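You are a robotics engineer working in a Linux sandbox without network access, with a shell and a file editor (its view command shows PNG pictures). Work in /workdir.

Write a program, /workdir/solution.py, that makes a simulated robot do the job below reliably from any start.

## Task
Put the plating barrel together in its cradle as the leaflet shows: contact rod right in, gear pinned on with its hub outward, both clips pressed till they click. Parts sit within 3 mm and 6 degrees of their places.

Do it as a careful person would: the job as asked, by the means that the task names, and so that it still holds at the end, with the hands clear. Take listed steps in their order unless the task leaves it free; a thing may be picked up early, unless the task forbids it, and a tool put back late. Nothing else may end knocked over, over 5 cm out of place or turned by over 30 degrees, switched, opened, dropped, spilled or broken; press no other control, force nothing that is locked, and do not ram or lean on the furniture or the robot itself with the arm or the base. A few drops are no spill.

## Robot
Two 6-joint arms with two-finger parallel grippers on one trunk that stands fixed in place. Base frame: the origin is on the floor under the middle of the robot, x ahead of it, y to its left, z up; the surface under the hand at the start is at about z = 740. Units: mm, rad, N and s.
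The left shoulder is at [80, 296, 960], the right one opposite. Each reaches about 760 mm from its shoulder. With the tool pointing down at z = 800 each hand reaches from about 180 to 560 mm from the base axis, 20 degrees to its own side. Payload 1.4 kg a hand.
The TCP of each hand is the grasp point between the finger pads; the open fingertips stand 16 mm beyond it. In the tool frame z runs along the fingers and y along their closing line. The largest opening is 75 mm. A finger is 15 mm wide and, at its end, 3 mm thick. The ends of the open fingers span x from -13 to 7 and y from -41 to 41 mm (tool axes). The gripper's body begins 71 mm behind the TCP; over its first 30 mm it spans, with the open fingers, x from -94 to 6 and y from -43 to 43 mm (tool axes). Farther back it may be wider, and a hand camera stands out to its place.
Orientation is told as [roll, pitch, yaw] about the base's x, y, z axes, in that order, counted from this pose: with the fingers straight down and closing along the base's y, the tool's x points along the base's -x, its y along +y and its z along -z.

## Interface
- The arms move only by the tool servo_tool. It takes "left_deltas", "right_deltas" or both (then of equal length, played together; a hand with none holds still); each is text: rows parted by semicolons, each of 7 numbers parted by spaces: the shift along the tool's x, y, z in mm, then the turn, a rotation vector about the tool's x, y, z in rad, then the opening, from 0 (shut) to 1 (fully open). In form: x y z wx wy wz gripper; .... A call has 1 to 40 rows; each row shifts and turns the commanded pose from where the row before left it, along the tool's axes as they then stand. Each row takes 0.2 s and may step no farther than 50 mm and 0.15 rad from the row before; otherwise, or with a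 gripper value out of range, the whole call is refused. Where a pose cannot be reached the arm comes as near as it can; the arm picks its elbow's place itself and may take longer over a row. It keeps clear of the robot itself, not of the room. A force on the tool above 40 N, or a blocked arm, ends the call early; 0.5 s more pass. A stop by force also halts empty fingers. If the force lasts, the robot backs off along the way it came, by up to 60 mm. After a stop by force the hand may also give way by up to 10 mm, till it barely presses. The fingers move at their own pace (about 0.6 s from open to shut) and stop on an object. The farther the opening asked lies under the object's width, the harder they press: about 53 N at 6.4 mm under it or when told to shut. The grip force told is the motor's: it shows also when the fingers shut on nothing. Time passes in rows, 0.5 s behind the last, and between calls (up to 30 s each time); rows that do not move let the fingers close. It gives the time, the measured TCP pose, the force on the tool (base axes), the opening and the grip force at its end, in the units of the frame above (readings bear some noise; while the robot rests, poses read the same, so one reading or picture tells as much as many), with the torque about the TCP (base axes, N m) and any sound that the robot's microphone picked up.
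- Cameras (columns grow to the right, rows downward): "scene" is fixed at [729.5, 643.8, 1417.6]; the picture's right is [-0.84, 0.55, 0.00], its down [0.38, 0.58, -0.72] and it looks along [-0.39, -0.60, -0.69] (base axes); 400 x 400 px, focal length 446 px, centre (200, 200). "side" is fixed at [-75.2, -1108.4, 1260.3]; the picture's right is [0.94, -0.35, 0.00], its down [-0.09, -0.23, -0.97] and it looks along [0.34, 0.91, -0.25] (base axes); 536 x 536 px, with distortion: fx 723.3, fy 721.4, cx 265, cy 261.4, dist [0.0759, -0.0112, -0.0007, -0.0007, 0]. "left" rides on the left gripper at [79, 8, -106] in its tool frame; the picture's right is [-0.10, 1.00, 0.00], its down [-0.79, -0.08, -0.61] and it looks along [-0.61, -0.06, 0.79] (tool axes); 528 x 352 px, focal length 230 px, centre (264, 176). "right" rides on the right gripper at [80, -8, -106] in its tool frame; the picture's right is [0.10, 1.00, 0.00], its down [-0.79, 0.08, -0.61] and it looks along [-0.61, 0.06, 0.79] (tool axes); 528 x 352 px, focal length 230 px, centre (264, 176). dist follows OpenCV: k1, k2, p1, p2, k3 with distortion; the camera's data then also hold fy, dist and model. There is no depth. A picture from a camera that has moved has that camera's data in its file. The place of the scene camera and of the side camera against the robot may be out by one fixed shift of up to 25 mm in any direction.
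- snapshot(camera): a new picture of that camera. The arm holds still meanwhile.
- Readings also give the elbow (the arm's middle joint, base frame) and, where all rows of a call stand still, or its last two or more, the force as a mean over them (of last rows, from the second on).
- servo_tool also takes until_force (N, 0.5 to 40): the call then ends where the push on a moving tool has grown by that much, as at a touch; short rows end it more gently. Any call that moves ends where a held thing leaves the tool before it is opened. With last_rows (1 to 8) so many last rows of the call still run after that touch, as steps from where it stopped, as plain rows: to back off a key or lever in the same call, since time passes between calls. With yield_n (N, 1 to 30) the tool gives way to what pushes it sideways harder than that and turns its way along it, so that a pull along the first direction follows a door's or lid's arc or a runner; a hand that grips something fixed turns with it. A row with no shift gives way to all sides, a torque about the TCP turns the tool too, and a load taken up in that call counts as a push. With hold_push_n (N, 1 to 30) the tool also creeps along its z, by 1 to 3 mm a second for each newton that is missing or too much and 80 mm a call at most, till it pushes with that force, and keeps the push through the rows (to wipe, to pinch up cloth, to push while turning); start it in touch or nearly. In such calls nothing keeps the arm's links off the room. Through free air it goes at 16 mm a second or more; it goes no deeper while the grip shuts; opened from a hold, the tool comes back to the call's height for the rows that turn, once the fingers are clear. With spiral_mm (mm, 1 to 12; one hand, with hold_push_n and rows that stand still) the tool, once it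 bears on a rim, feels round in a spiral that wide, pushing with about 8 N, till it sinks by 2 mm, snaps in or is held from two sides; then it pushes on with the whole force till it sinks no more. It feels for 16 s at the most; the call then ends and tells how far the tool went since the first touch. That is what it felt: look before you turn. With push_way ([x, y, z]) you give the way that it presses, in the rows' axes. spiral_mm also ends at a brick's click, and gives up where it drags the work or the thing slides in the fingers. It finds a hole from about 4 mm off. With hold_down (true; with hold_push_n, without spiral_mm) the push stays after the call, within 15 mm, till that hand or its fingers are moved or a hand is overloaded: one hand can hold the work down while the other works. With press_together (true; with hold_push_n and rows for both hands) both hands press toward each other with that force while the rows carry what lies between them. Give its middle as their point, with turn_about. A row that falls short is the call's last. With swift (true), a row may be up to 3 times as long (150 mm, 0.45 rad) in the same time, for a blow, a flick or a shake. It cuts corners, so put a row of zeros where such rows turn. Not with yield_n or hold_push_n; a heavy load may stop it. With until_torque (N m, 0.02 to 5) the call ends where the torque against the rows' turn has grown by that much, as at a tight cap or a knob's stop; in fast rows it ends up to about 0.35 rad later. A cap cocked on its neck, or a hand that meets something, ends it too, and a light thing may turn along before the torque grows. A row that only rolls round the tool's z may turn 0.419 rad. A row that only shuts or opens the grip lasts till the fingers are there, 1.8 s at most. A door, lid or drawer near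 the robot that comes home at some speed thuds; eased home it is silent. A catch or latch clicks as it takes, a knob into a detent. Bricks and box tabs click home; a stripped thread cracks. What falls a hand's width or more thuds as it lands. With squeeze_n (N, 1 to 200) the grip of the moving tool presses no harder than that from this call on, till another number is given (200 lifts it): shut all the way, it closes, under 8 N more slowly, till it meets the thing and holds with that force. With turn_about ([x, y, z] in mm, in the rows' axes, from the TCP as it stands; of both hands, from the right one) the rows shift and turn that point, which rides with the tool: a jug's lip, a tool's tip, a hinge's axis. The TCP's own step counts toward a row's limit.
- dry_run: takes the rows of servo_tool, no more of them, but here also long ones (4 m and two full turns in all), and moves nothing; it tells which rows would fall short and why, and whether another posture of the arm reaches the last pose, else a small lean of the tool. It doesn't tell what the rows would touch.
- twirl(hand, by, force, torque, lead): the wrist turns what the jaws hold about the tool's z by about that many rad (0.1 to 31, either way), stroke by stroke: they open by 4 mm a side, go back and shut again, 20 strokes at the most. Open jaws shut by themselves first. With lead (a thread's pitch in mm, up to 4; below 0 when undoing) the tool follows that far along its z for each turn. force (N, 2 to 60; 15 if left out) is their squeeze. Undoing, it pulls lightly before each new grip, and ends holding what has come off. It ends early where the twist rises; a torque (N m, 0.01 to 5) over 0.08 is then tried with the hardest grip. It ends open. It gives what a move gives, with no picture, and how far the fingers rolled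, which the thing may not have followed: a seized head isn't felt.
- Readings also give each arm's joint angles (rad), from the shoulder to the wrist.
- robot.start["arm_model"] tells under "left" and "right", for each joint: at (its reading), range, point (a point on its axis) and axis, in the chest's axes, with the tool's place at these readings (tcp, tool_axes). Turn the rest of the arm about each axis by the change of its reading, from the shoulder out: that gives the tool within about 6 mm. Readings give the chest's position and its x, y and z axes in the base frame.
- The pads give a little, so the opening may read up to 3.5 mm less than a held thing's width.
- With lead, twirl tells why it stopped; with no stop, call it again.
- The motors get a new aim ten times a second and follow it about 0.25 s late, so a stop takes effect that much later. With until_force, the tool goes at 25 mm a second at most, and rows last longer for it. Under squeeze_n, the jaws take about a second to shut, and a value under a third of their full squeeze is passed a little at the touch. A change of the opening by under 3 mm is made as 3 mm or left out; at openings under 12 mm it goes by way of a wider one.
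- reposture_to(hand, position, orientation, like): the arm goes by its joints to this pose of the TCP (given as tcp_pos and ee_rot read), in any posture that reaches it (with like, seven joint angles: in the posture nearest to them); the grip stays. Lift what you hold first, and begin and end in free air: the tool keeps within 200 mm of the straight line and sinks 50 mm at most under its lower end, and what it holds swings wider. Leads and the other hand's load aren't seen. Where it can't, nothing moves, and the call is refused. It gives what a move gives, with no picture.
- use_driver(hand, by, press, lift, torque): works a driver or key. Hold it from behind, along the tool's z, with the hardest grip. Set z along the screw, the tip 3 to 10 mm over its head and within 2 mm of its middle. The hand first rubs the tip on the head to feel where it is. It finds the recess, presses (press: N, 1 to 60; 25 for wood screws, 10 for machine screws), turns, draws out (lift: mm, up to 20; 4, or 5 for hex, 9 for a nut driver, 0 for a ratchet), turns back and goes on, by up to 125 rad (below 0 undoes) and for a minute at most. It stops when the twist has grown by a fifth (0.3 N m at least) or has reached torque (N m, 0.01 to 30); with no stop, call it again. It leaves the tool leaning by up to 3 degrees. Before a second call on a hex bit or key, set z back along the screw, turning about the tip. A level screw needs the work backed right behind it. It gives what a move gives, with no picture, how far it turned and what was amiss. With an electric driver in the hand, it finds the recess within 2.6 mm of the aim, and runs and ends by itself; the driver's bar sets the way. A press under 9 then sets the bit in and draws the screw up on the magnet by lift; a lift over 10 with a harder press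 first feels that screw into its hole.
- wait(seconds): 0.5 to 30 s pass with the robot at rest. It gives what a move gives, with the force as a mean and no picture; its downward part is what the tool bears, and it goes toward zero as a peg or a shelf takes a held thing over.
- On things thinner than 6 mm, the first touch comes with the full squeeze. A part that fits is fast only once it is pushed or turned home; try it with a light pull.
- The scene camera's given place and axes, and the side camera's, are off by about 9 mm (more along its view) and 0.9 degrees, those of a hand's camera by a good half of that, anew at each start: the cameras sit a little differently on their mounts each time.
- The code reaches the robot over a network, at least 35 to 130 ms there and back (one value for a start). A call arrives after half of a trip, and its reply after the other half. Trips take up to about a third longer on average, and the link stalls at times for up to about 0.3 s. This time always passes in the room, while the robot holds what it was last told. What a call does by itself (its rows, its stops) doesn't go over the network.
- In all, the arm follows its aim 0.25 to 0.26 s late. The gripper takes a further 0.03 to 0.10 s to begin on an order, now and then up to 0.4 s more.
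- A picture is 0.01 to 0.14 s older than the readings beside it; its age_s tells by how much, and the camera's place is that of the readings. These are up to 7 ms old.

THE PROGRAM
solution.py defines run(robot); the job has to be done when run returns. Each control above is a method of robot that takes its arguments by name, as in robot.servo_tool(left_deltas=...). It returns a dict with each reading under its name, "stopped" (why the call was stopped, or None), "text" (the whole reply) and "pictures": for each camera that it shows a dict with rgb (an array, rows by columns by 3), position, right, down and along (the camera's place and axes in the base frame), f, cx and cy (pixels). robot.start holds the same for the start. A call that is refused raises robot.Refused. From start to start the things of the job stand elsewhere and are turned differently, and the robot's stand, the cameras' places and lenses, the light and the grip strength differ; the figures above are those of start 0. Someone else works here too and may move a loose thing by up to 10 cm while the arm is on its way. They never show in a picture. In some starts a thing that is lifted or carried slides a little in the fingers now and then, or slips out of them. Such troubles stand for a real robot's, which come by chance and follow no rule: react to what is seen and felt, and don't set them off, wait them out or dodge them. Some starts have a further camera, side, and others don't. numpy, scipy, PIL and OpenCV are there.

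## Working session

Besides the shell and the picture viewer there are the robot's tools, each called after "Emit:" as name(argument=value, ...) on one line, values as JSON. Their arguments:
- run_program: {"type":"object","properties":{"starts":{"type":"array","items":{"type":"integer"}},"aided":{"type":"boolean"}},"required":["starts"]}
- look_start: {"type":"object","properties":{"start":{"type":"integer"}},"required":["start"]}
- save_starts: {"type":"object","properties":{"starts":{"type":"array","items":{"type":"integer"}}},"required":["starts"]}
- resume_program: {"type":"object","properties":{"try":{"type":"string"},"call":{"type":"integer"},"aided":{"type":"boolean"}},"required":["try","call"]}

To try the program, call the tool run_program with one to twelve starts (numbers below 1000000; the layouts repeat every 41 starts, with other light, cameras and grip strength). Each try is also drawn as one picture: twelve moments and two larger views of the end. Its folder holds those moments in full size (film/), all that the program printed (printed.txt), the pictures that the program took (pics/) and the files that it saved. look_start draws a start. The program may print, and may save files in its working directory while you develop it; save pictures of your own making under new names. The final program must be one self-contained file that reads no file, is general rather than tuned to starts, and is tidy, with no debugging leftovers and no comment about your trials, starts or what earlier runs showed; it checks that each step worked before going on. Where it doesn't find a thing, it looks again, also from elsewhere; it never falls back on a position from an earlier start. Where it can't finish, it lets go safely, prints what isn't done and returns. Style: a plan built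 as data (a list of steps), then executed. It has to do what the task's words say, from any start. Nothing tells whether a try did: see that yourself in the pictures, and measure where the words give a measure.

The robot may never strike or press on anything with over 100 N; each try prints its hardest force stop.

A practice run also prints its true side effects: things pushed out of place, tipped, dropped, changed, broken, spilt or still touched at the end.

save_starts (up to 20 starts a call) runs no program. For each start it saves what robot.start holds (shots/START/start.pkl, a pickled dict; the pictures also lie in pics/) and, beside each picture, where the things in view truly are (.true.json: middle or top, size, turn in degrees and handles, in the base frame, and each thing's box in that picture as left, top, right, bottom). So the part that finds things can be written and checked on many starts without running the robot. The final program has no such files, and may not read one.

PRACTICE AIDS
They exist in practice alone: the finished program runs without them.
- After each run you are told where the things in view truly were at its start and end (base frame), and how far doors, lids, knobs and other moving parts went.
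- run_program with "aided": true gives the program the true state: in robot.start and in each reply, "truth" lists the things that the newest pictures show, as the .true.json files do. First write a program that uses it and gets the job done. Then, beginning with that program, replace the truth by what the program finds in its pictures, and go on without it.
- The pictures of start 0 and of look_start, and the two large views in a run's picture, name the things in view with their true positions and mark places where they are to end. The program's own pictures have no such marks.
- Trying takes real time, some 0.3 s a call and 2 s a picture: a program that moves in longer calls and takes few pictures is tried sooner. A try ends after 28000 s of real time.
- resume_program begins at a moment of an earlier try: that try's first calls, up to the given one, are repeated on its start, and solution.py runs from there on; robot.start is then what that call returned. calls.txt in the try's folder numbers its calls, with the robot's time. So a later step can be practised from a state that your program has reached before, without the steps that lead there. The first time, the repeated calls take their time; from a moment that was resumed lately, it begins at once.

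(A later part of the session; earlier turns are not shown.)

```bash
cd /workdir; cat src/e_motion.py src/i_handle.py
```

```text
# ---------------------------------------------------------------- moving

class Trouble(Exception):
    """A move or a step did not come off."""


class NoWay(Trouble):
    """A move was not begun, or the arm could not go all the way."""


TROUBLES = (Trouble, ValueError, IndexError)    # the last two arise where a search leaves nothing to choose from


def ease(n):
    """Fractions of a way, for n rows that start and end softly."""
    t = np.arange(1, n + 1) / n
    return t * t * (3 - 2 * t)


def thread(stations, fractions):
    """Postures along a way of straight pieces in joint space."""
    stations = np.array(stations)
    lengths = np.linalg.norm(np.diff(stations, axis=0) * [3, 3, 2.5, 1.5, 1.3, 1], axis=1) + 1e-9
    ends = np.r_[0, np.cumsum(lengths)]
    return np.stack([np.interp(fractions * ends[-1], ends, column) for column in stations.T], -1)


class Mover:
    """Moves the arms between the obstacles that are known."""

    ELBOW_ROOM = 18.0    # the robot itself keeps its limbs farther from the other arm than their size asks for

    def __init__(self, robot):
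        self.robot = robot
        self.arms = {hand: Arm(hand, robot.start) for hand in HANDS}
        self.random = np.random.default_rng(0)
        self.things = [Thing(step.kind) for step in PLAN]
        self.fixtures = {"robot": (TRUNK, HERE)}
        self.clicked = False

    def other(self, arm):
        return self.arms["right" if arm.hand == "left" else "left"]

    def obstacles(self, but=()):
        fixed = [(shape, pose, 0) for name, (shape, pose) in self.fixtures.items() if name not in but]
        return fixed + [(thing.kind.shape, thing.pose, 3 * (thing.state == "loose")) for thing in self.things
                        if thing.pose is not None and thing.state != "held" and thing not in but]

    def room(self, arm, postures, width, load=None, but=(), alone=False, daring=0):
        """How far the arm stays from everything. Only the fingers and their load may come down to the table.

        daring is how much of the margin that is built into the arm's balls may be given up.
        """
        middles, radii = arm.balls(postures, width, load)
        least = clearance(middles, radii - np.minimum(daring, 0.6 * radii), self.obstacles(but))
        if "table" not in but:
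            least = np.minimum(least, (middles[..., 2] - radii - TABLE - 8 * (radii > 6.5)).min(-1))
        if not alone:
            other = self.other(arm)
            centres, sizes = other.balls(other.posture, other.opening, other.load)
            least = np.minimum(least, self.arms_apart(middles, radii, centres, sizes))
        return least

    def arms_apart(self, middles, radii, centres, sizes):
        """About how far the balls of one arm stay from those of the other."""
        radii, sizes = (each + self.ELBOW_ROOM * (each > 40) for each in (radii, sizes))
        few = (sizes > 15) | (np.arange(len(sizes)) % 9 == 0)
        return apart(middles, radii, centres[..., few, :], sizes[few].clip(min=20))

    def send(self, arm, poses, **options):
        """Command these poses of the tool, one a row."""
        for first in range(0, len(poses), 40):
            some = poses[first:first + 40]
            before = np.concatenate([[arm.told], some[:-1]])
            rows = np.c_[untwist(inv(before) @ some), np.full(len(some), arm.opening / 75)]
            text = ";".join(" ".join(f"{value:.6f}" for value in row) for row in rows)
            try:
                reply = self.robot.servo_tool(**{arm.hand + "_deltas": text}, **options)
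            except self.robot.Refused as refusal:
                raise Trouble(f"the {arm.hand} arm refused a move ({refusal})") from refusal
            for each in self.arms.values():
                each.read(reply)
            arm.told = some[-1]
            self.clicked |= any(word in str(reply.get("heard")) for word in ("snap", "click"))
            if arm.emptied or reply["stopped"] or "out of reach" in reply["text"]:
                arm.forget_command()
                if arm.emptied:
                    raise Trouble(f"the {arm.thing.kind.name} slipped out of the fingers")
                if reply["stopped"]:
                    raise Trouble(f"the {arm.hand} arm stopped: {reply['stopped']}")
                raise NoWay(f"the {arm.hand} arm fell short")

    def follow(self, arm, postures, rest=2):
        poses = shift(arm.trim[:3]) @ chain(arm.base, postures)[-1] @ twist(arm.trim * [0, 0, 0, 1, 1, 1])
        before = np.concatenate([[arm.told], poses[:-1]])
        far, turn = gap(before, poses)
        pieces = np.ceil(np.maximum(far / 44, turn / 0.135) + 1e-9).astype(int)
        self.send(arm, np.concatenate([*map(between, before, poses, pieces)] + [poses[-1:]] * rest))
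        arm.aimed = postures[-1]

    def glide(self, arm, tool, pace=10.0, rest=1):
        """Take the tool straight to a pose, by about pace mm a row."""
        start = arm.frames(arm.aimed)[-1]
        far, turn = gap(start, tool)
        way = start @ twist(np.outer(ease(2 + int(max(far, turn * 250) / pace)), untwist(inv(start) @ tool)))
        postures, reach = arm.reach(way)
        if reach[-1] < 0.012 or reach.min() < 0:
            raise Trouble(f"the {arm.hand} arm cannot reach there")
        self.follow(arm, postures, rest)

    def miss(self, arm, tool, point, free=np.zeros(3), give=np.inf):
        """What the readings miss of a pose at a point of the tool, but for so much give along a free direction."""
        miss = put(tool, point) - put(arm.tool(), point)
        return miss - free * np.clip(miss @ free, -give, give)

    def correct(self, arm, tool, point, miss, slack=0.0):
        """Trim the command by a miss at a point of the tool; the first millimetres of slack are left as they are."""
        now = arm.tool()
        miss = unit(miss) * max(0, np.linalg.norm(miss) - slack)
        turn = untwist(inv(now) @ tool)[3:] * (0 if slack else 0.4)
        limits = np.array([9, 9, 9, 0.04, 0.04, 0.04])
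        arm.trim = np.clip(arm.trim + np.r_[0.7 * miss - now[:3, :3] @ np.cross(turn, point), turn], -limits, limits)

    def aim(self, arm, tool, point, tries, *free):
        """Glide to a pose and work off the joints' lag."""
        self.glide(arm, tool)
        for _ in range(tries):
            miss = self.miss(arm, tool, point, *free)
            if np.linalg.norm(miss) < 0.75:
                break
            self.correct(arm, tool, point, miss)
            self.glide(arm, tool, rest=0)

    def route(self, arm, goal, margin):
        """A way to a posture that keeps the margin wherever its two ends allow."""
        def room(postures):
            return self.room(arm, postures, max(arm.opening, arm.width), arm.load)

        ends = np.array([arm.posture, goal])
        tools = arm.frames(ends)[-1]
        at_ends = np.minimum(room(ends), margin) - 2
        straightest, lifted = min(STRETCHED, ends[:, 2].min() - 0.04), []
        for end, tool in zip(ends, tools):
            postures, reach = arm.reach(shift(0, 0, np.arange(0, 200, 30)) @ tool)
            lifted.append([end] + [p for p, r in zip(postures[1:], reach[1:]) if r > 0.05 and p[2] > straightest])
        for attempt in range(400):
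            if attempt < 7:
                via = [some[min(attempt, len(some) - 1)] for some in lifted]
            else:
                first, last = (some[self.random.integers(len(some))] for some in lifted)
                high = [p + self.random.normal(size=6) * min(0.5, 0.004 * attempt) for p in (first, last)]
                for posture, tuck in zip(high, self.random.uniform(0, min(1, attempt / 60), 2)):
                    posture[1:4] += tuck * (np.array([-0.2, 0.0, -0.8]) - posture[1:4])
                via = [first, *np.clip(high, LOW + 0.08, HIGH - 0.08), last]
            way = [ends[0], *via, goal]
            postures = thread(way, np.linspace(0, 1, 70))
            distance, turn = gap(arm.frames(postures)[-1][:, None], tools)
            allowed = (at_ends + 0.12 * np.maximum(distance, 100 * turn)).min(1).clip(max=margin)
            allowed = np.minimum(allowed, allowed * (1 if attempt < 200 else 0.6))
            if postures[:, 2].min() > straightest and (room(postures) >= allowed - 0.5).all():
                return way
        raise NoWay(f"no free way for the {arm.hand} arm")

    def travel(self, arm, goal, margin=22.0):
        way = self.route(arm, goal, margin)
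        poses = chain(arm.base, thread(way, np.linspace(0, 1, 41)))[-1]
        far, turn = gap(poses[:-1], poses[1:])
        arm.trim = np.zeros(6)
        self.follow(arm, thread(way, ease(3 + int(np.maximum(far / 32, turn / 0.11).sum()))))
        far, turn = gap(arm.told, chain(arm.base, arm.posture)[-1])
        if far > 14 or turn > 0.09:
            arm.forget_command()
            self.follow(arm, goal[None])

    def park(self, arm):
        if np.abs(arm.posture - arm.park).max() > 0.1:
            self.travel(arm, arm.park)

    def grip(self, arm, opening, **options):
        arm.opening = float(np.clip(opening, 0, 75))
        self.send(arm, np.array([arm.told] * 2), **options)


# ---------------------------------------------------------------- taking parts up and setting them down

class Handler(Planner):
    PADS = np.array([0.0, 0.0, 10.0])

    def back_out(self, arm):
        """Leave a tight place by the straight way that was noted on going in."""
        way_out, arm.way_out = arm.way_out, None
        if way_out is not None:
            way = between(arm.frames(arm.aimed)[-1], way_out, 12)
            for tool in way[arm.reach(way)[1] > 0.02][-1:]:
                self.glide(arm, tool)

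    def relax(self, arm):
        """Stop pressing on anything; most of the allowance for lag stays, lest the hand drag the work away."""
        arm.trim = 0.7 * arm.trim
        self.follow(arm, np.array([arm.posture]), rest=1)

    def lower(self, arm, tool, heights=(20, 13, 7, 3, 0), up=EZ):
        """Come down to a pose by way of these heights; gives how far above it the hand was held up."""
        self.aim(arm, shift(heights[0] * up) @ tool, self.PADS, 2)
        for height in (*heights[1:], -3, -6):
            goal = shift(height * up) @ tool
            self.glide(arm, goal, rest=0)
            lag = -self.miss(arm, goal, self.PADS) @ up
            if min(lag, 4) + 0.5 * arm.force[2] > 5.3 or lag > 9 or height <= 0 and height + lag < 3.5:
                break
            self.correct(arm, goal, self.PADS, self.miss(arm, goal, self.PADS, up))
        return height + lag

    def rake(self, thing):
        """Draw a part that no hand can take well toward the open table with the shut fingertips."""
        merit, arm, (above, _, start, _, end, away) = max((self.stroke(arm, thing) for arm in self.arms.values()),
                                                          key=lambda stroke: stroke[0])
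        thing.rakings += 1
        if merit == -np.inf:
            raise Trouble(f"no hand can reach the {thing.kind.name}")
        self.take(arm)
        arm.opening = 0
        self.travel(arm, arm.reach(above)[0])
        arm.way_out = above
        self.lower(arm, start, (26, 18, 11, 5, 0), -start[:3, 2])
        arm.way_out, thing.pose, thing.shunned = away, shift(0.5 * (end - start)[:3, 3] * [1, 1, 0]) @ thing.pose, 0.0
        self.glide(arm, end, 3)
        self.back_out(arm)

    def approach(self, arm, thing, tool, width):
        """Bring the open hand over a tool pose at a part, and measure the part's pose once more from there."""
        kind, above = thing.kind, arm.reach(shift(0, 0, LIFT) @ tool)[0]
        self.take(arm)
        arm.opening = next((wide for wide in (75, 60, 45) if wide > width + self.SPARE
                            and self.room(arm, above[None], wide, but=[thing])[0] > 6), width + self.SPARE)
        self.travel(arm, above)
        sight = self.snap(arm)
        covers = sight.covers(self.in_the_way([thing]))
        for reach, least in ((6, 0.2), (13, FAIR)):
            mark, pose = sight.find_again(thing, covers, reach)
            pose = sight.tell_apart(kind, pose, covers)
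            far, turn = gap(pose, thing.pose)
            if mark > least and far < reach + 2 and turn < 0.3:
                thing.pose = pose
                return
        thing.trust *= 0.5
        self.scan(sight, [kind])
        raise Trouble(f"the {kind.name} is not where it was")

    def seize(self, thing, choice, pose):
        """Shut the fingers on a part, and tell by their width whether they have it."""
        arm, kind = choice.arm, thing.kind
        grip, width = kind.grips[choice.grip], kind.widths[choice.grip]
        x, _, z = self.miss(arm, pose @ grip, self.PADS) @ (pose @ grip)[:3, :3]
        self.grip(arm, 0, squeeze_n=kind.squeezes[choice.grip])
        thing.moved = True
        only_carried = np.isinf(kind.shorts[choice.grip])
        if not (max(width - 4.5, 1.5) < arm.width < width + 2.5 or only_carried and arm.width > 1.2):
            self.grip(arm, max(width + self.SPARE, arm.width + 6))
            raise Trouble(f"the fingers missed the {kind.name}")
        arm.thing, arm.held, arm.gripped = thing, shift(x, 0, z) @ inv(grip), arm.width
        thing.state, self.clicked = "held", False

    def take_up(self, thing, choice):
        arm, kind = choice.arm, thing.kind
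        grip, width = kind.grips[choice.grip], kind.widths[choice.grip]
        self.approach(arm, thing, thing.pose @ grip, width)
        sink = 3 if thing.height < 6 else 0.8
        tool = shift(0, 0, -sink) @ thing.pose @ grip
        arm.opening, arm.way_out = width + self.SPARE, shift(0, 0, thing.lift) @ tool
        far, turn = gap(kind.grips[:, None], kind.turns @ grip)
        thing.shunned = thing.shunned + (0.4 / (1 + (far / 4) ** 2 + (turn / 0.3) ** 2)).max(1)
        if self.lower(arm, tool) > sink + 3.7:
            raise Trouble(f"the fingers met something above the {kind.name}")
        self.seize(thing, choice, thing.pose)
        self.back_out(arm)
        thing.lift = LIFT

    def pass_on(self, thing, choice):
        """Hold the part out, and let the other hand take it."""
        giver, taker, kind = choice.arm, choice.then.arm, thing.kind
        grip, width = kind.grips[choice.then.grip], kind.widths[choice.then.grip]
        self.travel(giver, giver.reach(choice.goal @ inv(giver.held))[0])
        pose = giver.tool() @ giver.held
        taker.opening, taker.way_out = min(75, width + 2 * self.SPARE), None
        self.travel(taker, taker.reach(pose @ grip @ shift(0, 0, -self.ASUNDER))[0])
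        taker.way_out = taker.tool()
        for back, reach in ((45, 14), (24, 5)):
            self.aim(taker, pose @ grip @ shift(0, 0, -back), self.PADS, 1)
            sight = self.snap(taker)
            covers = sight.covers([(gripper_shape(giver.side, giver.width), pose @ inv(giver.held))], 2.0)
            fit = sight.fit(kind.shape, pose, covers, sure(*[reach / 2] * 3, *[reach / 100] * 3), reach,
                            rate=lambda each: sight.rate(kind, each, covers))
            if sight.rate(kind, fit, covers) < 0.2:
                raise Trouble(f"the {kind.name} is not seen in the {giver.hand} hand")
            pose = sight.camera @ fit.pose
        taker.opening = width + self.SPARE
        self.aim(taker, pose @ grip @ shift(0, 0, -18), self.PADS, 2)
        self.aim(taker, pose @ grip, self.PADS, 1)
        self.seize(thing, choice.then, pose)
        taker.way_out, giver.way_out, giver.thing = None, giver.tool() @ shift(0, 0, -self.ASUNDER), None
        self.grip(giver, giver.width + self.SPARE)
        self.back_out(giver)
        self.park(giver)

    def hold(self, arm, along, turn):
        """What is known of a part that may have slid and turned so far along the pads, in its own frame."""
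        return turned(sure(along, 0.5, along, 0.012, turn, 0.012), shift(-self.PADS) @ arm.held)

    def fit_held(self, sight, arm, view, covers, prior, unsure=EXACT):
        """Fit a held part where it is thought to be, and where it may have slid. Gives mark, fit and the prior used.

        unsure is what is known of the hand's own pose in this picture.
        """
        kind, tool = arm.thing.kind, view @ inv(arm.held)
        x, z, turn = combos(np.arange(-9, 9.1, 1.5), np.arange(-6, 12.1, 1.5), np.arange(-0.4, 0.41, 0.025))
        slides = tool @ shift(x, 0, z) @ about(self.PADS, spin(1, turn)) @ inv(tool)
        tries = [(view, prior)] + [(guess, chained(prior, self.hold(arm, 4, 0.15)))
                                   for guess in sight.picture.search(kind.shape, view, slides, covers)]
        fits = [Fit(kind.shape, sight.picture, covers, guess, view, chained(known, unsure), BLURS)
                for guess, known in tries]
        marks = np.array([sight.rate(kind, fit, covers) for fit in fits])
        best = np.argmax(np.r_[1.3 * marks[0] + 0.03, marks[1:]])
        return marks[best], fits[best], tries[best][1]

    def see_held(self, sight):
        """Bring the part's pose in the hand up to date; false if it is not seen, or not where it was."""
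        arm, before = sight.arm, sight.arm.held
        mark, fit, _ = self.fit_held(sight, arm, inv(arm.mount) @ arm.held, sight.covers(self.in_the_way(), 0.0),
                                     self.hold(arm, 1.1, 0.015))
        if mark > 0.2:
            arm.held = arm.mount @ fit.pose
        return mark > 0.2 and np.linalg.norm(put(arm.held, arm.thing.kind.tip) - put(before, arm.thing.kind.tip)) < 2.8

    def let_go(self, arm, state, trust):
        """Open the fingers as far as there is room, and back out; the part stays where it is."""
        thing = arm.thing
        opening = next((arm.width + spare for spare in (20, 15, 11)
                        if self.room(arm, arm.posture[None], arm.width + spare + 3, but=[thing, "table"])[0] > 0),
                       arm.width + 7)
        poses = arm.tool() @ arm.held @ thing.kind.turns
        resting = (poses[:, 2, :3] @ np.array(thing.kind.rests)[:, 2, :3].T).max(1)
        thing.pose, thing.state, thing.trust, arm.thing = poses[resting.argmax()], state, trust, None
        self.grip(arm, opening)
        self.back_out(arm)

    def set_down(self, arm, pose):
        self.travel(arm, arm.reach(shift(0, 0, LIFT) @ pose @ inv(arm.held))[0])
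        if arm.thing.kind.plain:
            self.see_held(self.snap(arm))
        tool = shift(0, 0, -1) @ pose @ inv(arm.held)
        arm.way_out = shift(0, 0, LIFT) @ tool
        for aside in (0, 2.2, -2.2):
            if self.lower(arm, tool @ shift(0, aside, 0), (37, 31, 25, 19, 13, 7, 3, 0)) < 12:
                break
        self.relax(arm)
        self.let_go(arm, "loose", 0.4)

    def put_away(self, arm):
        """Set the held part down where it came from, or else on a free place that suits the hold, if need be tilted."""
        thing, kind = arm.thing, arm.thing.kind
        origins = self.fixtures.get(kind.name + " holder", (None, thing.pose))[1] @ kind.turns
        poses = np.concatenate([self.free_places(thing, rest, 400) for rest in kind.rests])
        poses = poses @ kind.turns[self.random.integers(len(kind.turns), size=len(poses))]
        tilts = self.random.choice((0, 0, 0, -0.3, 0.3, -0.6, 0.6), len(poses))
        poses = poses @ inv(arm.held) @ spin(1, tilts) @ arm.held
        poses[:, 2, 3] += TABLE - put(poses, np.vstack(kind.shape.hulls))[..., 2].min(1)
        thing.detours += 1
        homely = -1 if origins[0, 2, 3] > TABLE + 50 else 4 if kind is BAFFLE else 1.5 - 0.6 * thing.detours
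        poses, gains = np.concatenate([origins, poses]), np.r_[np.full(len(origins), homely), -4 * np.abs(tilts)]
        merits = self.on_the_table(arm, thing, poses @ inv(arm.held), np.full(len(poses), arm.gripped)) + gains
        if merits.max() == -np.inf:
            raise Trouble(f"there is no place to set the {kind.name} down")
        self.set_down(arm, poses[merits.argmax()])

    def recover(self):
        """After trouble: note what was lost, and bring the hands into free air.

        What was lost over the drum may have dropped into its place, and counts as placed till it has been looked at.
        """
        reply = self.robot.wait(seconds=0.8)
        for arm in self.arms.values():
            arm.read(reply)
            if arm.emptied:
                thing, arm.thing = arm.thing, None
                fallen = put(arm.tool() @ arm.held, thing.kind.middle)
                thing.pose, thing.trust, thing.upset = shift(*fallen[:2], TABLE) @ thing.kind.rests[-1], 0.0, True
                thing.state = "placed" if (np.abs(put(inv(self.drum), fallen)[:2]) < (40, 160)).all() else "loose"
        for arm in sorted(self.arms.values(), key=lambda arm: bool(arm.thing)):
            try:
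                if arm.thing and self.clicked:
                    self.let_go(arm, "placed", 1.0)
                self.back_out(arm)
                if self.other(arm).thing:
                    self.park(arm)
            except Trouble as trouble:
                print(trouble)
```

```bash
cd /workdir; cat src/d_things.py; cat dev/x4.py; cat dev/mk.sh dev/sm.sh
```

```text
# ---------------------------------------------------------------- the parts and the plan

TABLE = 740.0
LIFT = 42.0
DRUM, LEAFLET = drum_shape(), leaflet_shape()
TRUNK = blocks(((-70, 175), (-440, 440), (790, 850)), ((-110, 10), (-60, 60), (790, 1700)))
JIG = blocks(((84, 116), (-216, -184), (-68, -41)), ((-74, 74), (-13, 13), (-68, -60)))  # pin stand, cradle's lugs
PAD_SPOTS = ((-2, 4), (-1, 8), (2, 11), (-3, 11), (3, 13.5), (-3, 13.5), (4.5, 14.3), (6, 15.5))


@dataclass(eq=False)
class Pinch:
    """A way to take a part between the pads, told in the part's frame."""

    point: tuple
    closing: np.ndarray
    way: np.ndarray        # where the fingers point when the hand is upright
    width: float
    leans: tuple = (12,)   # the best leans of the hand toward its camera's side, in degrees
    cost: float = 0.0
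    short: float = 0.0     # how far before the seat the fingers have to let go; infinite if it won't do for seating
    squeeze: float = 200   # the hardest that the fingers may press


class Kind:
    """A kind of part.

    paint: for each tint, the solids that show it; it is sought by the first. turns: the turns that leave it as it is.
    rests: how it can lie on the table, the usual way first. holder: what it stands in when it rests that way.
    falls: how else a plate may come to lie when it is dropped, level or leaning on something.
    twins: moves after which it looks much the same, but isn't.
    tip: the point that enters first. heel: (point, opening) where fingertips can push it home.
    plain: whether the camera of the hand that holds it shows well enough how it stands to the drum.
    """

    def __init__(self, name, shape, paint, turns, rests, pinches, tip, heel,
                 holder=None, falls=(), twins=(), plain=True):
        self.name, self.shape, self.tints = name, shape, list(paint)
        self.turns, self.rests, self.falls, self.twins = turns, rests, falls, twins
        self.tip, self.heel, self.holder, self.plain = np.array(tip, float), heel, holder, plain
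        draw = np.random.default_rng(0).dirichlet
        inside = [draw([0.6 / len(hull) ** 0.5] * len(hull), 300) @ hull for hull in shape.hulls]
        self.size = np.ptp(np.vstack(shape.hulls), axis=0).max()
        self.middle = (np.vstack(shape.hulls).min(0) + np.vstack(shape.hulls).max(0)) / 2
        cores = [0.85 * points + 0.15 * hull.mean(0) for points, hull in zip(inside, shape.hulls)]
        marks = [spread_out(np.vstack([cores[k] for k in solids]), 30 // len(paint)) for solids in paint.values()]
        self.marks, self.anchor = np.vstack(marks), marks[0].mean(0)
        self.balls = np.c_[spread_out(np.vstack(shape.hulls + inside), 40), np.full(40, 2.0)]
        self.grips, self.widths, self.shorts, self.squeezes, self.costs = self.list_grips(pinches)

    def list_grips(self, pinches):
        """Every tool pose for these pinches in which the fingers have room, and the figures that go with each."""
        rows = []
        for pinch, sign, lean, (x, z) in itertools.product(pinches, (1, -1), range(-84, 85, 6), PAD_SPOTS):
            closing = sign * pinch.closing
            upright = frame(np.c_[np.cross(closing, pinch.way), closing, pinch.way], pinch.point)
            leaning = min(1.5, *(abs(lean - best) / 25 + 0.3 * rank for rank, best in enumerate(pinch.leans)))
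            rows.append((upright @ spin(1, -lean * DEG) @ shift(-x, 0, -z), pinch.width, pinch.short, pinch.squeeze,
                         pinch.cost + leaning + z / 10 + abs(x - lean / 12) / 30 + max(0, z - 13.5) / 2))
        grips, widths, shorts, squeezes, costs = map(np.array, zip(*rows))
        near, free = [(self.shape, HERE, 0)] + [(self.holder, HERE, 2)] * bool(self.holder), np.zeros(len(grips), bool)
        openings = widths + np.where(np.isinf(shorts), 5.5, 1.5)
        for opening in set(openings):
            balls, some = hand_balls(opening), openings == opening
            balls = np.vstack([balls] + [balls[balls[:, 2] > 0] - [0, 0, back, 0] for back in (2, 4)])
            free[some] = clearance_at(grips[some], balls, near, 1.0) > 0.1
        return [each[free] for each in (grips, widths, shorts, squeezes, costs)]


def turns_about(axis, n):
    return spin(axis, np.arange(n) * 2 * np.pi / n)


BAFFLE = Kind(
    "baffle", baffle_shape(), {"blue": [0]}, turns_about(2, 2),
    rests=[shift(0, 0, 45.5), shift(0, 0, 2) @ spin(0, 90 * DEG)],
    pinches=[Pinch((0, 0, 33), EY, -EZ, 3.5), Pinch((0, 0, 33), EY, -EZ, 3.5, (36,), cost=0.6, short=16),
             Pinch((0, 0, 35), EX, -EZ, 41, cost=0.9, short=24)] + [
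        Pinch((0, 1.7 * s, z), EX, -s * EY, 41, cost=0.3, short=np.inf) for s in (1, -1) for z in (-8, 8)] + [
        Pinch((14 * s, 0, z), EY, -s * EX, 3.5, cost=0.3, short=np.inf) for s in (1, -1) for z in (-20, 20)],
    falls=[shift(0, 0, 24) @ spin(0, 90 * DEG), shift(0, 0, 20.2) @ spin(1, 90 * DEG)],
    tip=(0, 0, -40.4), heel=((0, 0, 40.4), 0), plain=False,
    holder=blocks(((-27, 27), (3, 16), (-45.5, -17)), ((-27, 27), (-16, -3), (-45.5, -17))))
ROD = Kind(
    "contact rod", rod_shape(), {"yellow": [0], "grey": [2]}, turns_about(1, 4),
    rests=[shift(0, 0, 15), shift(0, 0, 9) @ spin(0, 3 * DEG)],
    pinches=[Pinch((0, 16, 1.5), EX, -EZ, 18, (30,))] + [
        Pinch((0, -20, 0), roll[:3, 0], -roll[:3, 2], 6, (24,), cost=0.8, short=42)
        for roll in spin(1, np.array([-36, -26, -14, 14, 26, 36]) * DEG)],
    tip=(0, -137, 0), heel=((0, 30, 0), 0), plain=False,
    holder=blocks(((-13, 13), (-113, 27), (-15, -9)), ((-13, 13), (-96, -86), (-9, -3))))
GEAR = Kind(
    "gear", gear_shape(), {"yellow": [0, 1]}, turns_about(2, 4),
    rests=[HERE, shift(0, 0, 18) @ spin(0, np.pi)],
    pinches=[Pinch((0, 0, 14), turn[:3, 0], -EZ, 26, (40, -33)) for turn in turns_about(2, 24)[:12]] + [
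        Pinch((0, 0, 4), turn[:3, 0], EZ, 58, cost=0.3, short=np.inf) for turn in turns_about(2, 8)[:4]],
    tip=(0, 0, 0), heel=((0, 0, 8), 36), twins=turns_about(2, 28)[1:7])
PIN = Kind(
    "pin", pin_shape(), {"green": [0]}, turns_about(2, 24),
    rests=[shift(0, 0, 6.4) @ spin(1, 90 * DEG)],
    pinches=[Pinch((0, 0, 11), EY, EX, 13, (33,)),
             Pinch((0, 0, -1.6), EZ, EX, 41.3, cost=0.5, short=np.inf, squeeze=12)] + [
        Pinch((0, 0, z), spin(0, sign * skew * DEG)[:3, 1], EX, width, cost=cost, short=np.inf, squeeze=12)
        for z, skew, width, cost in ((10, 20, 19, 0.6), (10, 40, 23, 0.9), (-1, 68, 42, 2),
                                     (-13, 14, 5, 1.6), (-16.5, 34, 7, 2))
        for sign in (1, -1)],
    tip=(0, 0, -22.3), heel=((0, 0, 19), 0), twins=[about((0, 0, 9.5), spin(0, np.pi))])
DOOR = Kind(
    "door", door_shape(), {"cream": [0], "red": [3, 4, 5, 6]}, turns_about(2, 2),
    rests=[shift(0, 0, 6), shift(0, 0, 16.5) @ spin(1, 140 * DEG)],
    pinches=[Pinch((0, 0, 13), EX, -EZ, 12), Pinch((0, 0, 13), EY, -EZ, 32, cost=0.4)] + [
        Pinch((0, y, 2), EX, -EZ, 50, cost=0.8, short=np.inf) for y in (-48, 48)] + [
        Pinch((0, y, 2), EX, EZ, 50, cost=0.3, short=np.inf) for y in (-25, 25)] + [
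        Pinch((15 * s, y, -1), EZ, -s * EX, 10.3, cost=0.3, short=np.inf) for s in (1, -1) for y in (-26, 26)],
    falls=[shift(0, 0, 6), shift(0, 0, 19.5) @ spin(1, np.pi)],
    tip=(0, 0, -6), heel=((0, 0, 20), 0), plain=False)
CLIP = Kind(
    "clip", clip_shape(), {"red": [0, 1, 2, 3]}, turns_about(2, 2),
    rests=[shift(0, 0, 13.4), shift(0, 0, 7) @ spin(0, 90 * DEG), shift(0, 0, 17.5) @ spin(0, np.pi)],
    pinches=[Pinch((0, 0, 11), EX, -EZ, 16), Pinch((0, 0, 16.5), EY, -EZ, 14, cost=0.6),
             Pinch((0, 0, -4), EX, EZ, 57.4, cost=0.3, short=np.inf)] + [
        Pinch((0, 0, -3), EX, way, 57.4, cost=0.3, short=np.inf) for way in (EY, -EY)],
    tip=(0, 0, -13.4), heel=((0, 0, 17.5), 0))
KINDS = (GEAR, BAFFLE, DOOR, ROD, PIN, CLIP)


@dataclass(eq=False)
class Step:
    """One part to be put in. Seat and way are told in the drum's frame, depths back from the seat."""

    name: str
    kind: Kind
    seat: np.ndarray
    way: np.ndarray
    entry: float           # the depth at which the tip meets the mouth
    plays: tuple           # how far apart the tries lie, along x and across it, in feeling for the mouth and behind it
    force: float           # the push that it gets at the seat
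    view: tuple            # from where its depth is seen best, to either side
    throat: float = 5.0    # how far behind the mouth it is surely guided
    slotted: bool = False  # it runs in a narrow slot, and could also go down beside it
    ajar: tuple = ()       # moves from the seat to where it may come to rest beside it
    clicks: bool = False   # it is home when it is heard to click
    slides: bool = False   # later work can shake it from its seat


DOOR_AJAR = [turn @ twist(move) @ turn for turn in DOOR.turns for move in (
    (0, 4, 3, 0.044, 0, 0), (0, 7, 3, 0.044, 0, 0), (3.5, 0, 3, 0, -0.13, 0),
    (3.5, 4, 6, 0, 0, 0), (3.5, -4, 6, 0, 0, 0))]
PLAN = [
    Step("baffle into its slot", BAFFLE, shift(0, 0, 3.5), way=-EZ, entry=88.9,
         plays=((1.5, 0), (1.4, 2.4)), force=4, view=(0, 0.6, 0.8), throat=18, slotted=True),
    Step("contact rod right in", ROD, shift(0, 96, 0), way=-EY, entry=136,
         plays=((2.8, 2.8), (2.8, 2.8)), force=9, view=(0.6, 0.1, 0.8), slides=True),
    Step("gear onto the shaft, hub outward", GEAR, shift(0, -85, 0) @ spin(0, 90 * DEG), way=EY, entry=34,
         plays=((1.4, 1.4), (1.4, 1.4)), force=7, view=(0.5, 0.35, 0.8), slides=True),
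    Step("pin through the shaft", PIN, shift(0, -111.5, 6), way=-EZ, entry=22.3,
         plays=((2.4, 2.4), (2.4, 2.4)), force=4, view=(0.65, 0.45, 0.6)),
    Step("door onto the collar", DOOR, shift(0, 0, 52), way=-EZ, entry=6,
         plays=((1.5, 1.5), (1.5, 1.5)), force=5, view=(0.75, 0.2, 0.6), ajar=DOOR_AJAR),
    Step("clip at the gear's end", CLIP, shift(0, -45, 57), way=-EZ, entry=12.4,
         plays=((1.6, 0), (0, 1.4)), force=23, view=(0.6, 0.5, 0.6), clicks=True),
    Step("clip at the rod's end", CLIP, shift(0, 45, 57), way=-EZ, entry=12.4,
         plays=((1.6, 0), (0, 1.4)), force=23, view=(0.6, 0.5, 0.6), clicks=True),
]
RECHECKS = [step for step in reversed(PLAN) if step.slides]


@dataclass(eq=False)
class Thing:
    """One part in the room, as it was last seen."""

    kind: Kind
    pose: np.ndarray = None
    trust: float = 0.0
    state: str = "loose"   # or "held", or "placed"
    sight: object = None
    moved: bool = False
    upset: bool = False    # it may no longer rest in the usual way
    detours: int = 0
    rakings: int = 0
    shunned: np.ndarray = 0.0    # counts against the grips that have been tried on it
    lift: float = LIFT     # the height from which it is approached, and to which it is lifted

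    @property
    def middle(self):
        return put(self.pose, self.kind.middle)

    @property
    def height(self):
        return put(self.pose, np.vstack(self.kind.shape.hulls))[:, 2].max() - TABLE

    @property
    def overturned(self):
        return self.pose[2, :3] @ self.kind.rests[0][2, :3] < 0.9
# development only: traces
_run=run;_T0=_tm.process_time();_KN={BAFFLE:'baffle plate',ROD:'contact rod',GEAR:'drive gear',PIN:'lock pin',DOOR:'barrel door',CLIP:'door clip'}
_F=[];_Fi=Fit.__init__
def _fi(s,shape,pictures,covers,*a):
    _Fi(s,shape,pictures,covers,*a);s.shape,s.covers,s.picture=shape,covers,pictures;_F.append(s);_F[:]=[f for f in _F[-60:] if f.picture is pictures]
    if shape is not DRUM and len(getattr(pictures,'fits',range(99)))<20: pictures.fits.append(s)
Fit.__init__=_fi
def _log(s,*a):
    with open('trace.txt','a') as f: print('%3d %4.0fs'%(len(s.robot.log),s.robot.t),*a,file=f)
def _over(s,sight,tag,pick):
    L=[f for f in _F if f.picture is sight.picture and pick(f)]
    if L:
        f=L[-1];s.robot.note(tag=tag,pic=sight.n,px=sight.picture.outline(f.shape,f.pose,f.covers)[1].astype(np.float32),q=f.quality,view=f.pose);return f
def _v(x,n=1): return '['+' '.join('%.*f'%(n,a) for a in x)+']'
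def _d(A,B): x=untwist(inv(A)@B);return _v(x[:3])+_v(x[3:]/DEG)
_As=Assembler
class Assembler(_As):
    def snap(s,arm):
        g=super().snap(arm);g.n=len(s.robot.log)-1;s.last=g;g.fits=g.picture.fits=[];getattr(s,'watched',[]).append(g);del getattr(s,'watched',[])[:-4]
        s.robot.note(tag='snap',pic=g.n,hand=arm.hand,posture=g.posture,width=g.width,errors=arm.errors,mount=arm.mount,cast=arm.cast,drum=s.drum,held=arm.held if arm.thing else None,
            things=[(KINDS.index(t.kind),t.pose,t.trust,t.state) for t in s.things],fixtures={k:v[1] for k,v in s.fixtures.items()});return g
    def err(s,t):
        T=s.robot.truth
        if t.pose is None or _KN[t.kind] not in T or 'barrel drum' not in T: return ''
        if not hasattr(s,'off'): s.off=s.drum[:3,3]-(np.array(T['barrel drum'][0]['centre'])+[0,13,-6])
        return min((t.middle-s.off-np.r_[x['centre'],750][:3] for x in T[_KN[t.kind]]),key=np.linalg.norm).round(1)
    def find_leaflet(s): super().find_leaflet();s.qs=_v([g.drum.quality if g.drum else 0 for g in s.sights[2:]],2)
    def survey(s):
        super().survey();_log(s,'survey cpu %.0f'%(_tm.process_time()-_T0),'drum',_v(s.drum[:3,3]),'leaflet',s.fixtures['leaflet'][0] is LEAFLET,_v((inv(s.drum)@s.fixtures['leaflet'][1])[:2,3],0),'q',s.qs,'cast',[_v(a.cast,2) for a in s.arms.values()])
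        for t in s.things: _log(s,'  ',t.kind.name,'%.2f'%t.trust,'' if t.pose is None else _v(put(inv(s.drum),t.middle),0),s.err(t))
    def locate(s,kind):
        t=super().locate(kind);_log(s,'locate',kind.name,'%.2f'%t.trust,_v(put(inv(s.drum),t.middle),0),s.err(t));_over(s,t.sight,'locate',lambda f:np.allclose(t.sight.camera@f.pose,t.pose));return t
    def choose(s,t,step):
        c,d=super().choose(t,step);k=t.kind;T=t.pose@k.grips[c.grip]
        _log(s,'choose',c.arm.hand,'exchange' if c.then else 'direct' if d else 'detour','merit %.1f width %.0f lean %.0f spot'%(c.merit,k.widths[c.grip],np.degrees(np.arcsin(-T[2,0]))),'cpu %.0f'%(_tm.process_time()-_T0));s.cur=t;s.was=t.pose;return c,d
    def lower(s,arm,tool,*hs):
        point=s.PADS
        if not arm.thing and len(hs)<2:
            f=_over(s,s.last,'pregrasp',lambda f:np.allclose(s.last.camera@f.pose,s.cur.pose));_log(s,' pregrasp q %.2f'%(f.quality if f else 0),_d(s.was,s.cur.pose),s.err(s.cur))
        h=super().lower(arm,tool,*hs);_log(s,' lower %.1f'%h,'miss',_v(s.miss(arm,tool,point)),'F',_v(arm.force,0));return h
    def grip(s,arm,o,**k): super().grip(arm,o,**k);_log(s,' grip %.0f -> %.1f'%(o,arm.width))
    def see_held(s,g):
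        a=g.arm;H=a.held;r=super().see_held(g);f=_over(s,g,'held',lambda f:np.allclose(a.mount@f.pose,a.held));k=a.thing.kind;m=f.quality if f else 0
        _log(s,' held %.2f'%m,'tip',_v(put(a.held,k.tip)-put(H,k.tip)),'turn',_v(untwist(a.held@inv(H))[3:]/DEG),'w %.1f'%a.width,'' if r else 'DOUBT');return r
    def by_ribs(s,g,step,drum,held):
        D=super().by_ribs(g,step,drum,held);s.ribs='ribs %.1f'%(inv(drum)@D)[1,3];return D
    def see_drum(s,g,step):
        s.ribs='';D,K=super().see_drum(g,step);L=[f for f in _F if f.picture is g.picture and f.shape is DRUM];f=max(L,key=lambda f:f.quality*min(1,f.amount/100)**.5);_over(s,g,'drum',lambda x:x is f)
        p=put(step.seat,step.kind.tip)-step.entry*step.way
        _log(s,' drum %.2f/%.0f'%(f.quality,f.amount),s.ribs,'mouth',_v(put(D,p)-put(s.drum,p)),_v(untwist(inv(s.drum)@D)[3:]/DEG));s.D=D;return D,K
    def true(s,c):
        T={};k=c.step.kind
        for t in s.robot.log[s.last.n][2].get('truth') or []: T.setdefault(t['name'],[]).append(t)
        if _KN[k] not in T or 'barrel drum' not in T or not c.arm.thing: return ''
        est=put(inv(c.drum)@c.arm.tool()@c.arm.held,k.middle);o=np.array(T['barrel drum'][0]['centre'])+[0,13,-6]
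        return 'ERR '+_v(min((est-(np.r_[t['centre'],0][:3]-o) for t in T[_KN[k]]),key=np.linalg.norm))
    def measure(s,c):
        r=super().measure(c);_log(s,' measured',bool(r),s.true(c));return r
    def move(s,c,depth,tries=0,*a):
        n=len(s.robot.log);super().move(c,depth,tries,*a);m=s.miss(c.arm,c.tool(depth),c.point)
        t='%.0f:%.1f%s%s'%(depth,c.reached,_v(np.delete(-m,np.abs(c.way).argmax())),'F%.0f'%c.push)+('*' if s.robot.log[-1][2].get('heard') else '')
        if hasattr(s,'rows'): s.rows.append(t)
        else: _log(s,'  move',t,'x%d'%(len(s.robot.log)-n),'aside',_v(np.zeros(3)+c.aside),'trim',_v(c.arm.trim[:3]))
    def bear(s,c,f):
        super().bear(c,f);m=s.miss(c.arm,c.tool(0),c.point);s.rows.append('f%.0f:%.1f%s%s'%(f,c.reached,_v(np.delete(-m,np.abs(c.way).argmax())),_v(c.arm.force,0))+('*' if s.robot.log[-1][2].get('heard') else ''))
    def _rows(s,name,f,*a):
        old=s.__dict__.get('rows');s.rows=[];r=None
        try: r=f(*a);return r
        finally:
            rows=s.rows;del s.rows
            if old is not None: s.rows=old
            _log(s,' '+name,(r<=0) if name=='advance' and r is not None else r,' '.join(rows if len(rows)<14 else rows[:8]+['..']+rows[-4:]))
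    def advance(s,*a): return s._rows('advance',super().advance,*a)
    def rub(s,c):
        n=len(s.robot.log);b=c.reached;r=super().rub(c);_log(s,' rub',r,'x%d'%(len(s.robot.log)-n),'%.1f -> %.1f'%(b,c.reached),'F%.0f'%c.push,_v(-s.miss(c.arm,c.tool(c.told),c.point)[:2]));return r
    def push_home(s,*a): return s._rows('push',super().push_home,*a)
    def in_line(s,c):
        r=super().in_line(c);_log(s,' in line',r,_v(put(inv(s.D)@c.arm.tool()@c.arm.held,c.step.kind.heel[0])));return r
    def rake(s,t):
        _log(s,'rake');s.cur=t;s.was=t.pose;super().rake(t);_log(s,'raked',_v(put(inv(s.drum),t.middle),0),[(_v(a.posture,2),_v(a.force,0)) for a in s.arms.values()])
    def pass_on(s,t,c):
        _log(s,'pass on',_v(c.goal[:3,3],0),'width %.0f'%t.kind.widths[c.then.grip]);s.watched=[]
        try: super().pass_on(t,c)
        finally:
            for g in s.watched:
                f=max(g.fits,key=lambda f:g.rate(t.kind,f,f.covers));s.robot.note(tag='pass',pic=g.n,px=g.picture.outline(f.shape,f.pose,f.covers)[1].astype(np.float32),q=f.quality,view=f.pose);_log(s,'  seen',g.n,'%.2f'%g.rate(t.kind,f,f.covers),_d(c.goal,g.camera@f.pose))
        _log(s,'passed')
    def put_away(s,a): _log(s,'put away');super().put_away(a)
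    def inspect(s,step,t):
        d=super().inspect(step,t);g=s.last;back=inv(g.camera)@s.D;L=[f for f in _F if f.picture is g.picture and f.shape is step.kind.shape]
        if L:
            f=max(L,key=lambda f:f.quality*min(1,.4+g.paint(step.kind,f.pose,f.covers)[0]));_over(s,g,'inspect',lambda x:x is f);P=inv(back)@f.pose
            tr=[(np.round(np.array(x['centre'])+getattr(s,'off',0)-s.drum[:3,3],1).tolist(),x['yaw'],x.get('tilt')) for x in s.robot.truth.get(_KN[step.kind],[]) if len(x['centre'])==3]
            _log(s,'inspect',d is not None,'q %.2f'%f.quality,_v(P[:3,3]-step.seat[:3,3]),_v(untwist(P@inv(step.seat))[3:]/DEG),tr)
        return d
    def watch(s,c):
        a=c.arm;H=a.held;s.watched=[];P=inv(c.drum)@a.tool()@H;super().watch(c);k=c.step.kind;q=[];Q=inv(c.drum)@a.tool()@a.held
        for g in s.watched:
            L=[f for f in g.fits if f.shape is k.shape];f=max(L,key=lambda f:f.quality*min(1,f.amount/100)**.5);q.append('%.2f/%.0f'%(f.quality,f.amount)+_v(unit(g.camera[:3,3]-put(a.tool()@H,k.tip))))
            s.robot.note(tag='watch',pic=g.n,px=g.picture.outline(f.shape,f.pose,f.covers)[1].astype(np.float32),q=f.quality,view=f.pose)
        _log(s,' watch',*q,'tip',_v(put(Q,k.tip)-put(P,k.tip)),'turn',_v(untwist(Q@inv(P))[3:]/DEG),s.true(c))
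    def press(s,*a): _log(s,'press');super().press(*a)
    def recover(s):
        if 'where it was' in repr(__import__('sys').exc_info()[1]): _log(s,[('%.2f/%.0f'%(f.quality,f.amount),_d(s.was,s.last.camera@f.pose)) for f in s.last.fits[:5]])
        _log(s,'TROUBLE',repr(__import__('sys').exc_info()[1]));super().recover()
    def recheck(s,step):
        _log(s,'RECHECK',step.name)
        with open('state%d.pkl'%(7+RECHECKS.index(step)),'wb') as f: _P(f).dump(({a:b for a,b in s.__dict__.items() if a not in('robot','last','watched','rows')},s.robot.truth))
        if FORCE:
            t=s.done.pop(step)
            try: s.inspect(step,t);s.press(step,t,3.0)
            except TROUBLES as e: s.recover()
            s.done[step]=t
        super().recheck(step)
    def carry_out(s,step):
        k=PLAN.index(step)
        if k>=STOP: raise Trouble('stop')
        if step in s.done: return
        _log(s,'STEP',k,step.name)
        with open('state%d.pkl'%k,'wb') as f: _P(f).dump(({a:b for a,b in s.__dict__.items() if a not in('robot','last','watched','rows')},s.robot.truth))
        super().carry_out(step)
_ID=[*KINDS,*PLAN,DRUM,JIG,LEAFLET,BAFFLE.holder,ROD.holder]
class _P(_pk.Pickler):
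    def persistent_id(s,o):
        if isinstance(o,Sight): return 'none'
        if type(o) is Arm: return ('arm',o.hand,{k:v for k,v in o.__dict__.items()})
        if type(o) is Thing: return ('thing',id(o),dict(o.__dict__))
        for i,x in enumerate(_ID):
            if o is x: return i
        if type(o) is Shape: return ('shape',dict(o.__dict__))
class _U(_pk.Unpickler):
    seen={}
    def persistent_load(s,p):
        if p=='none': return None
        if isinstance(p,int): return _ID[p]
        if p[0]=='shape': o=Shape(1);o.__dict__.update(p[1]);return o
        if p[:2] not in s.seen:
            o=s.seen[p[:2]]=Arm(p[1],s.start) if p[0]=='arm' else Thing(None);o.__dict__.update(p[2])
        return s.seen[p[:2]]
def _resume(s):
    u=_U(open(RESUME,'rb'));u.start=s.robot._first;d,s.robot.truth=u.load();s.__dict__.update(d);s.sights=[]
    for a in s.arms.values(): a.read(s.robot.start);a.cast=tuple(a.cast)
FORCE=False;STOP=99;RESUME=None
def run(robot):
    R=Rec(robot)
    if RESUME:
        R._first=_pk.load(open(RESUME.rsplit('/',1)[0]+'/log.pkl','rb'))['start'];R.start={**R._first,**{k:v for k,v in robot.start.items() if k!='pictures'}};Assembler.survey=_resume
    try: _run(R)
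    finally: R.save();print('t %.0f cpu %.0f MB %d'%(R.t,_tm.process_time()-_T0,__import__('resource').getrusage(0).ru_maxrss//1024))
#!/bin/bash
# usage: mk.sh extra.py  -> dev build of solution.py
cd /workdir; cat src/*.py dev/rec.py "$@" > solution.py; python -m py_compile solution.py
#!/bin/bash
# per-step summary of runs: sm.sh 020
cd /workdir/runs; for d in $1_*; do echo -n "${d#*start}: "; awk '/STEP/{if(s!="")printf "%s| ",o; s=$4; o=substr("brgpdcc",$4+1,1)" "} /advance False/{o=o"a"} /push False/{o=o"P"} / rub /{o=o"r"} / watch /{o=o"w"} /s press/{o=o"p"} /TROUBLE/{o=o"T"} /choose.*detour/{o=o"d"} /s rake$/{o=o"K"} END{printf "%s  %s\n",o,$2}' $d/trace.txt; done
```

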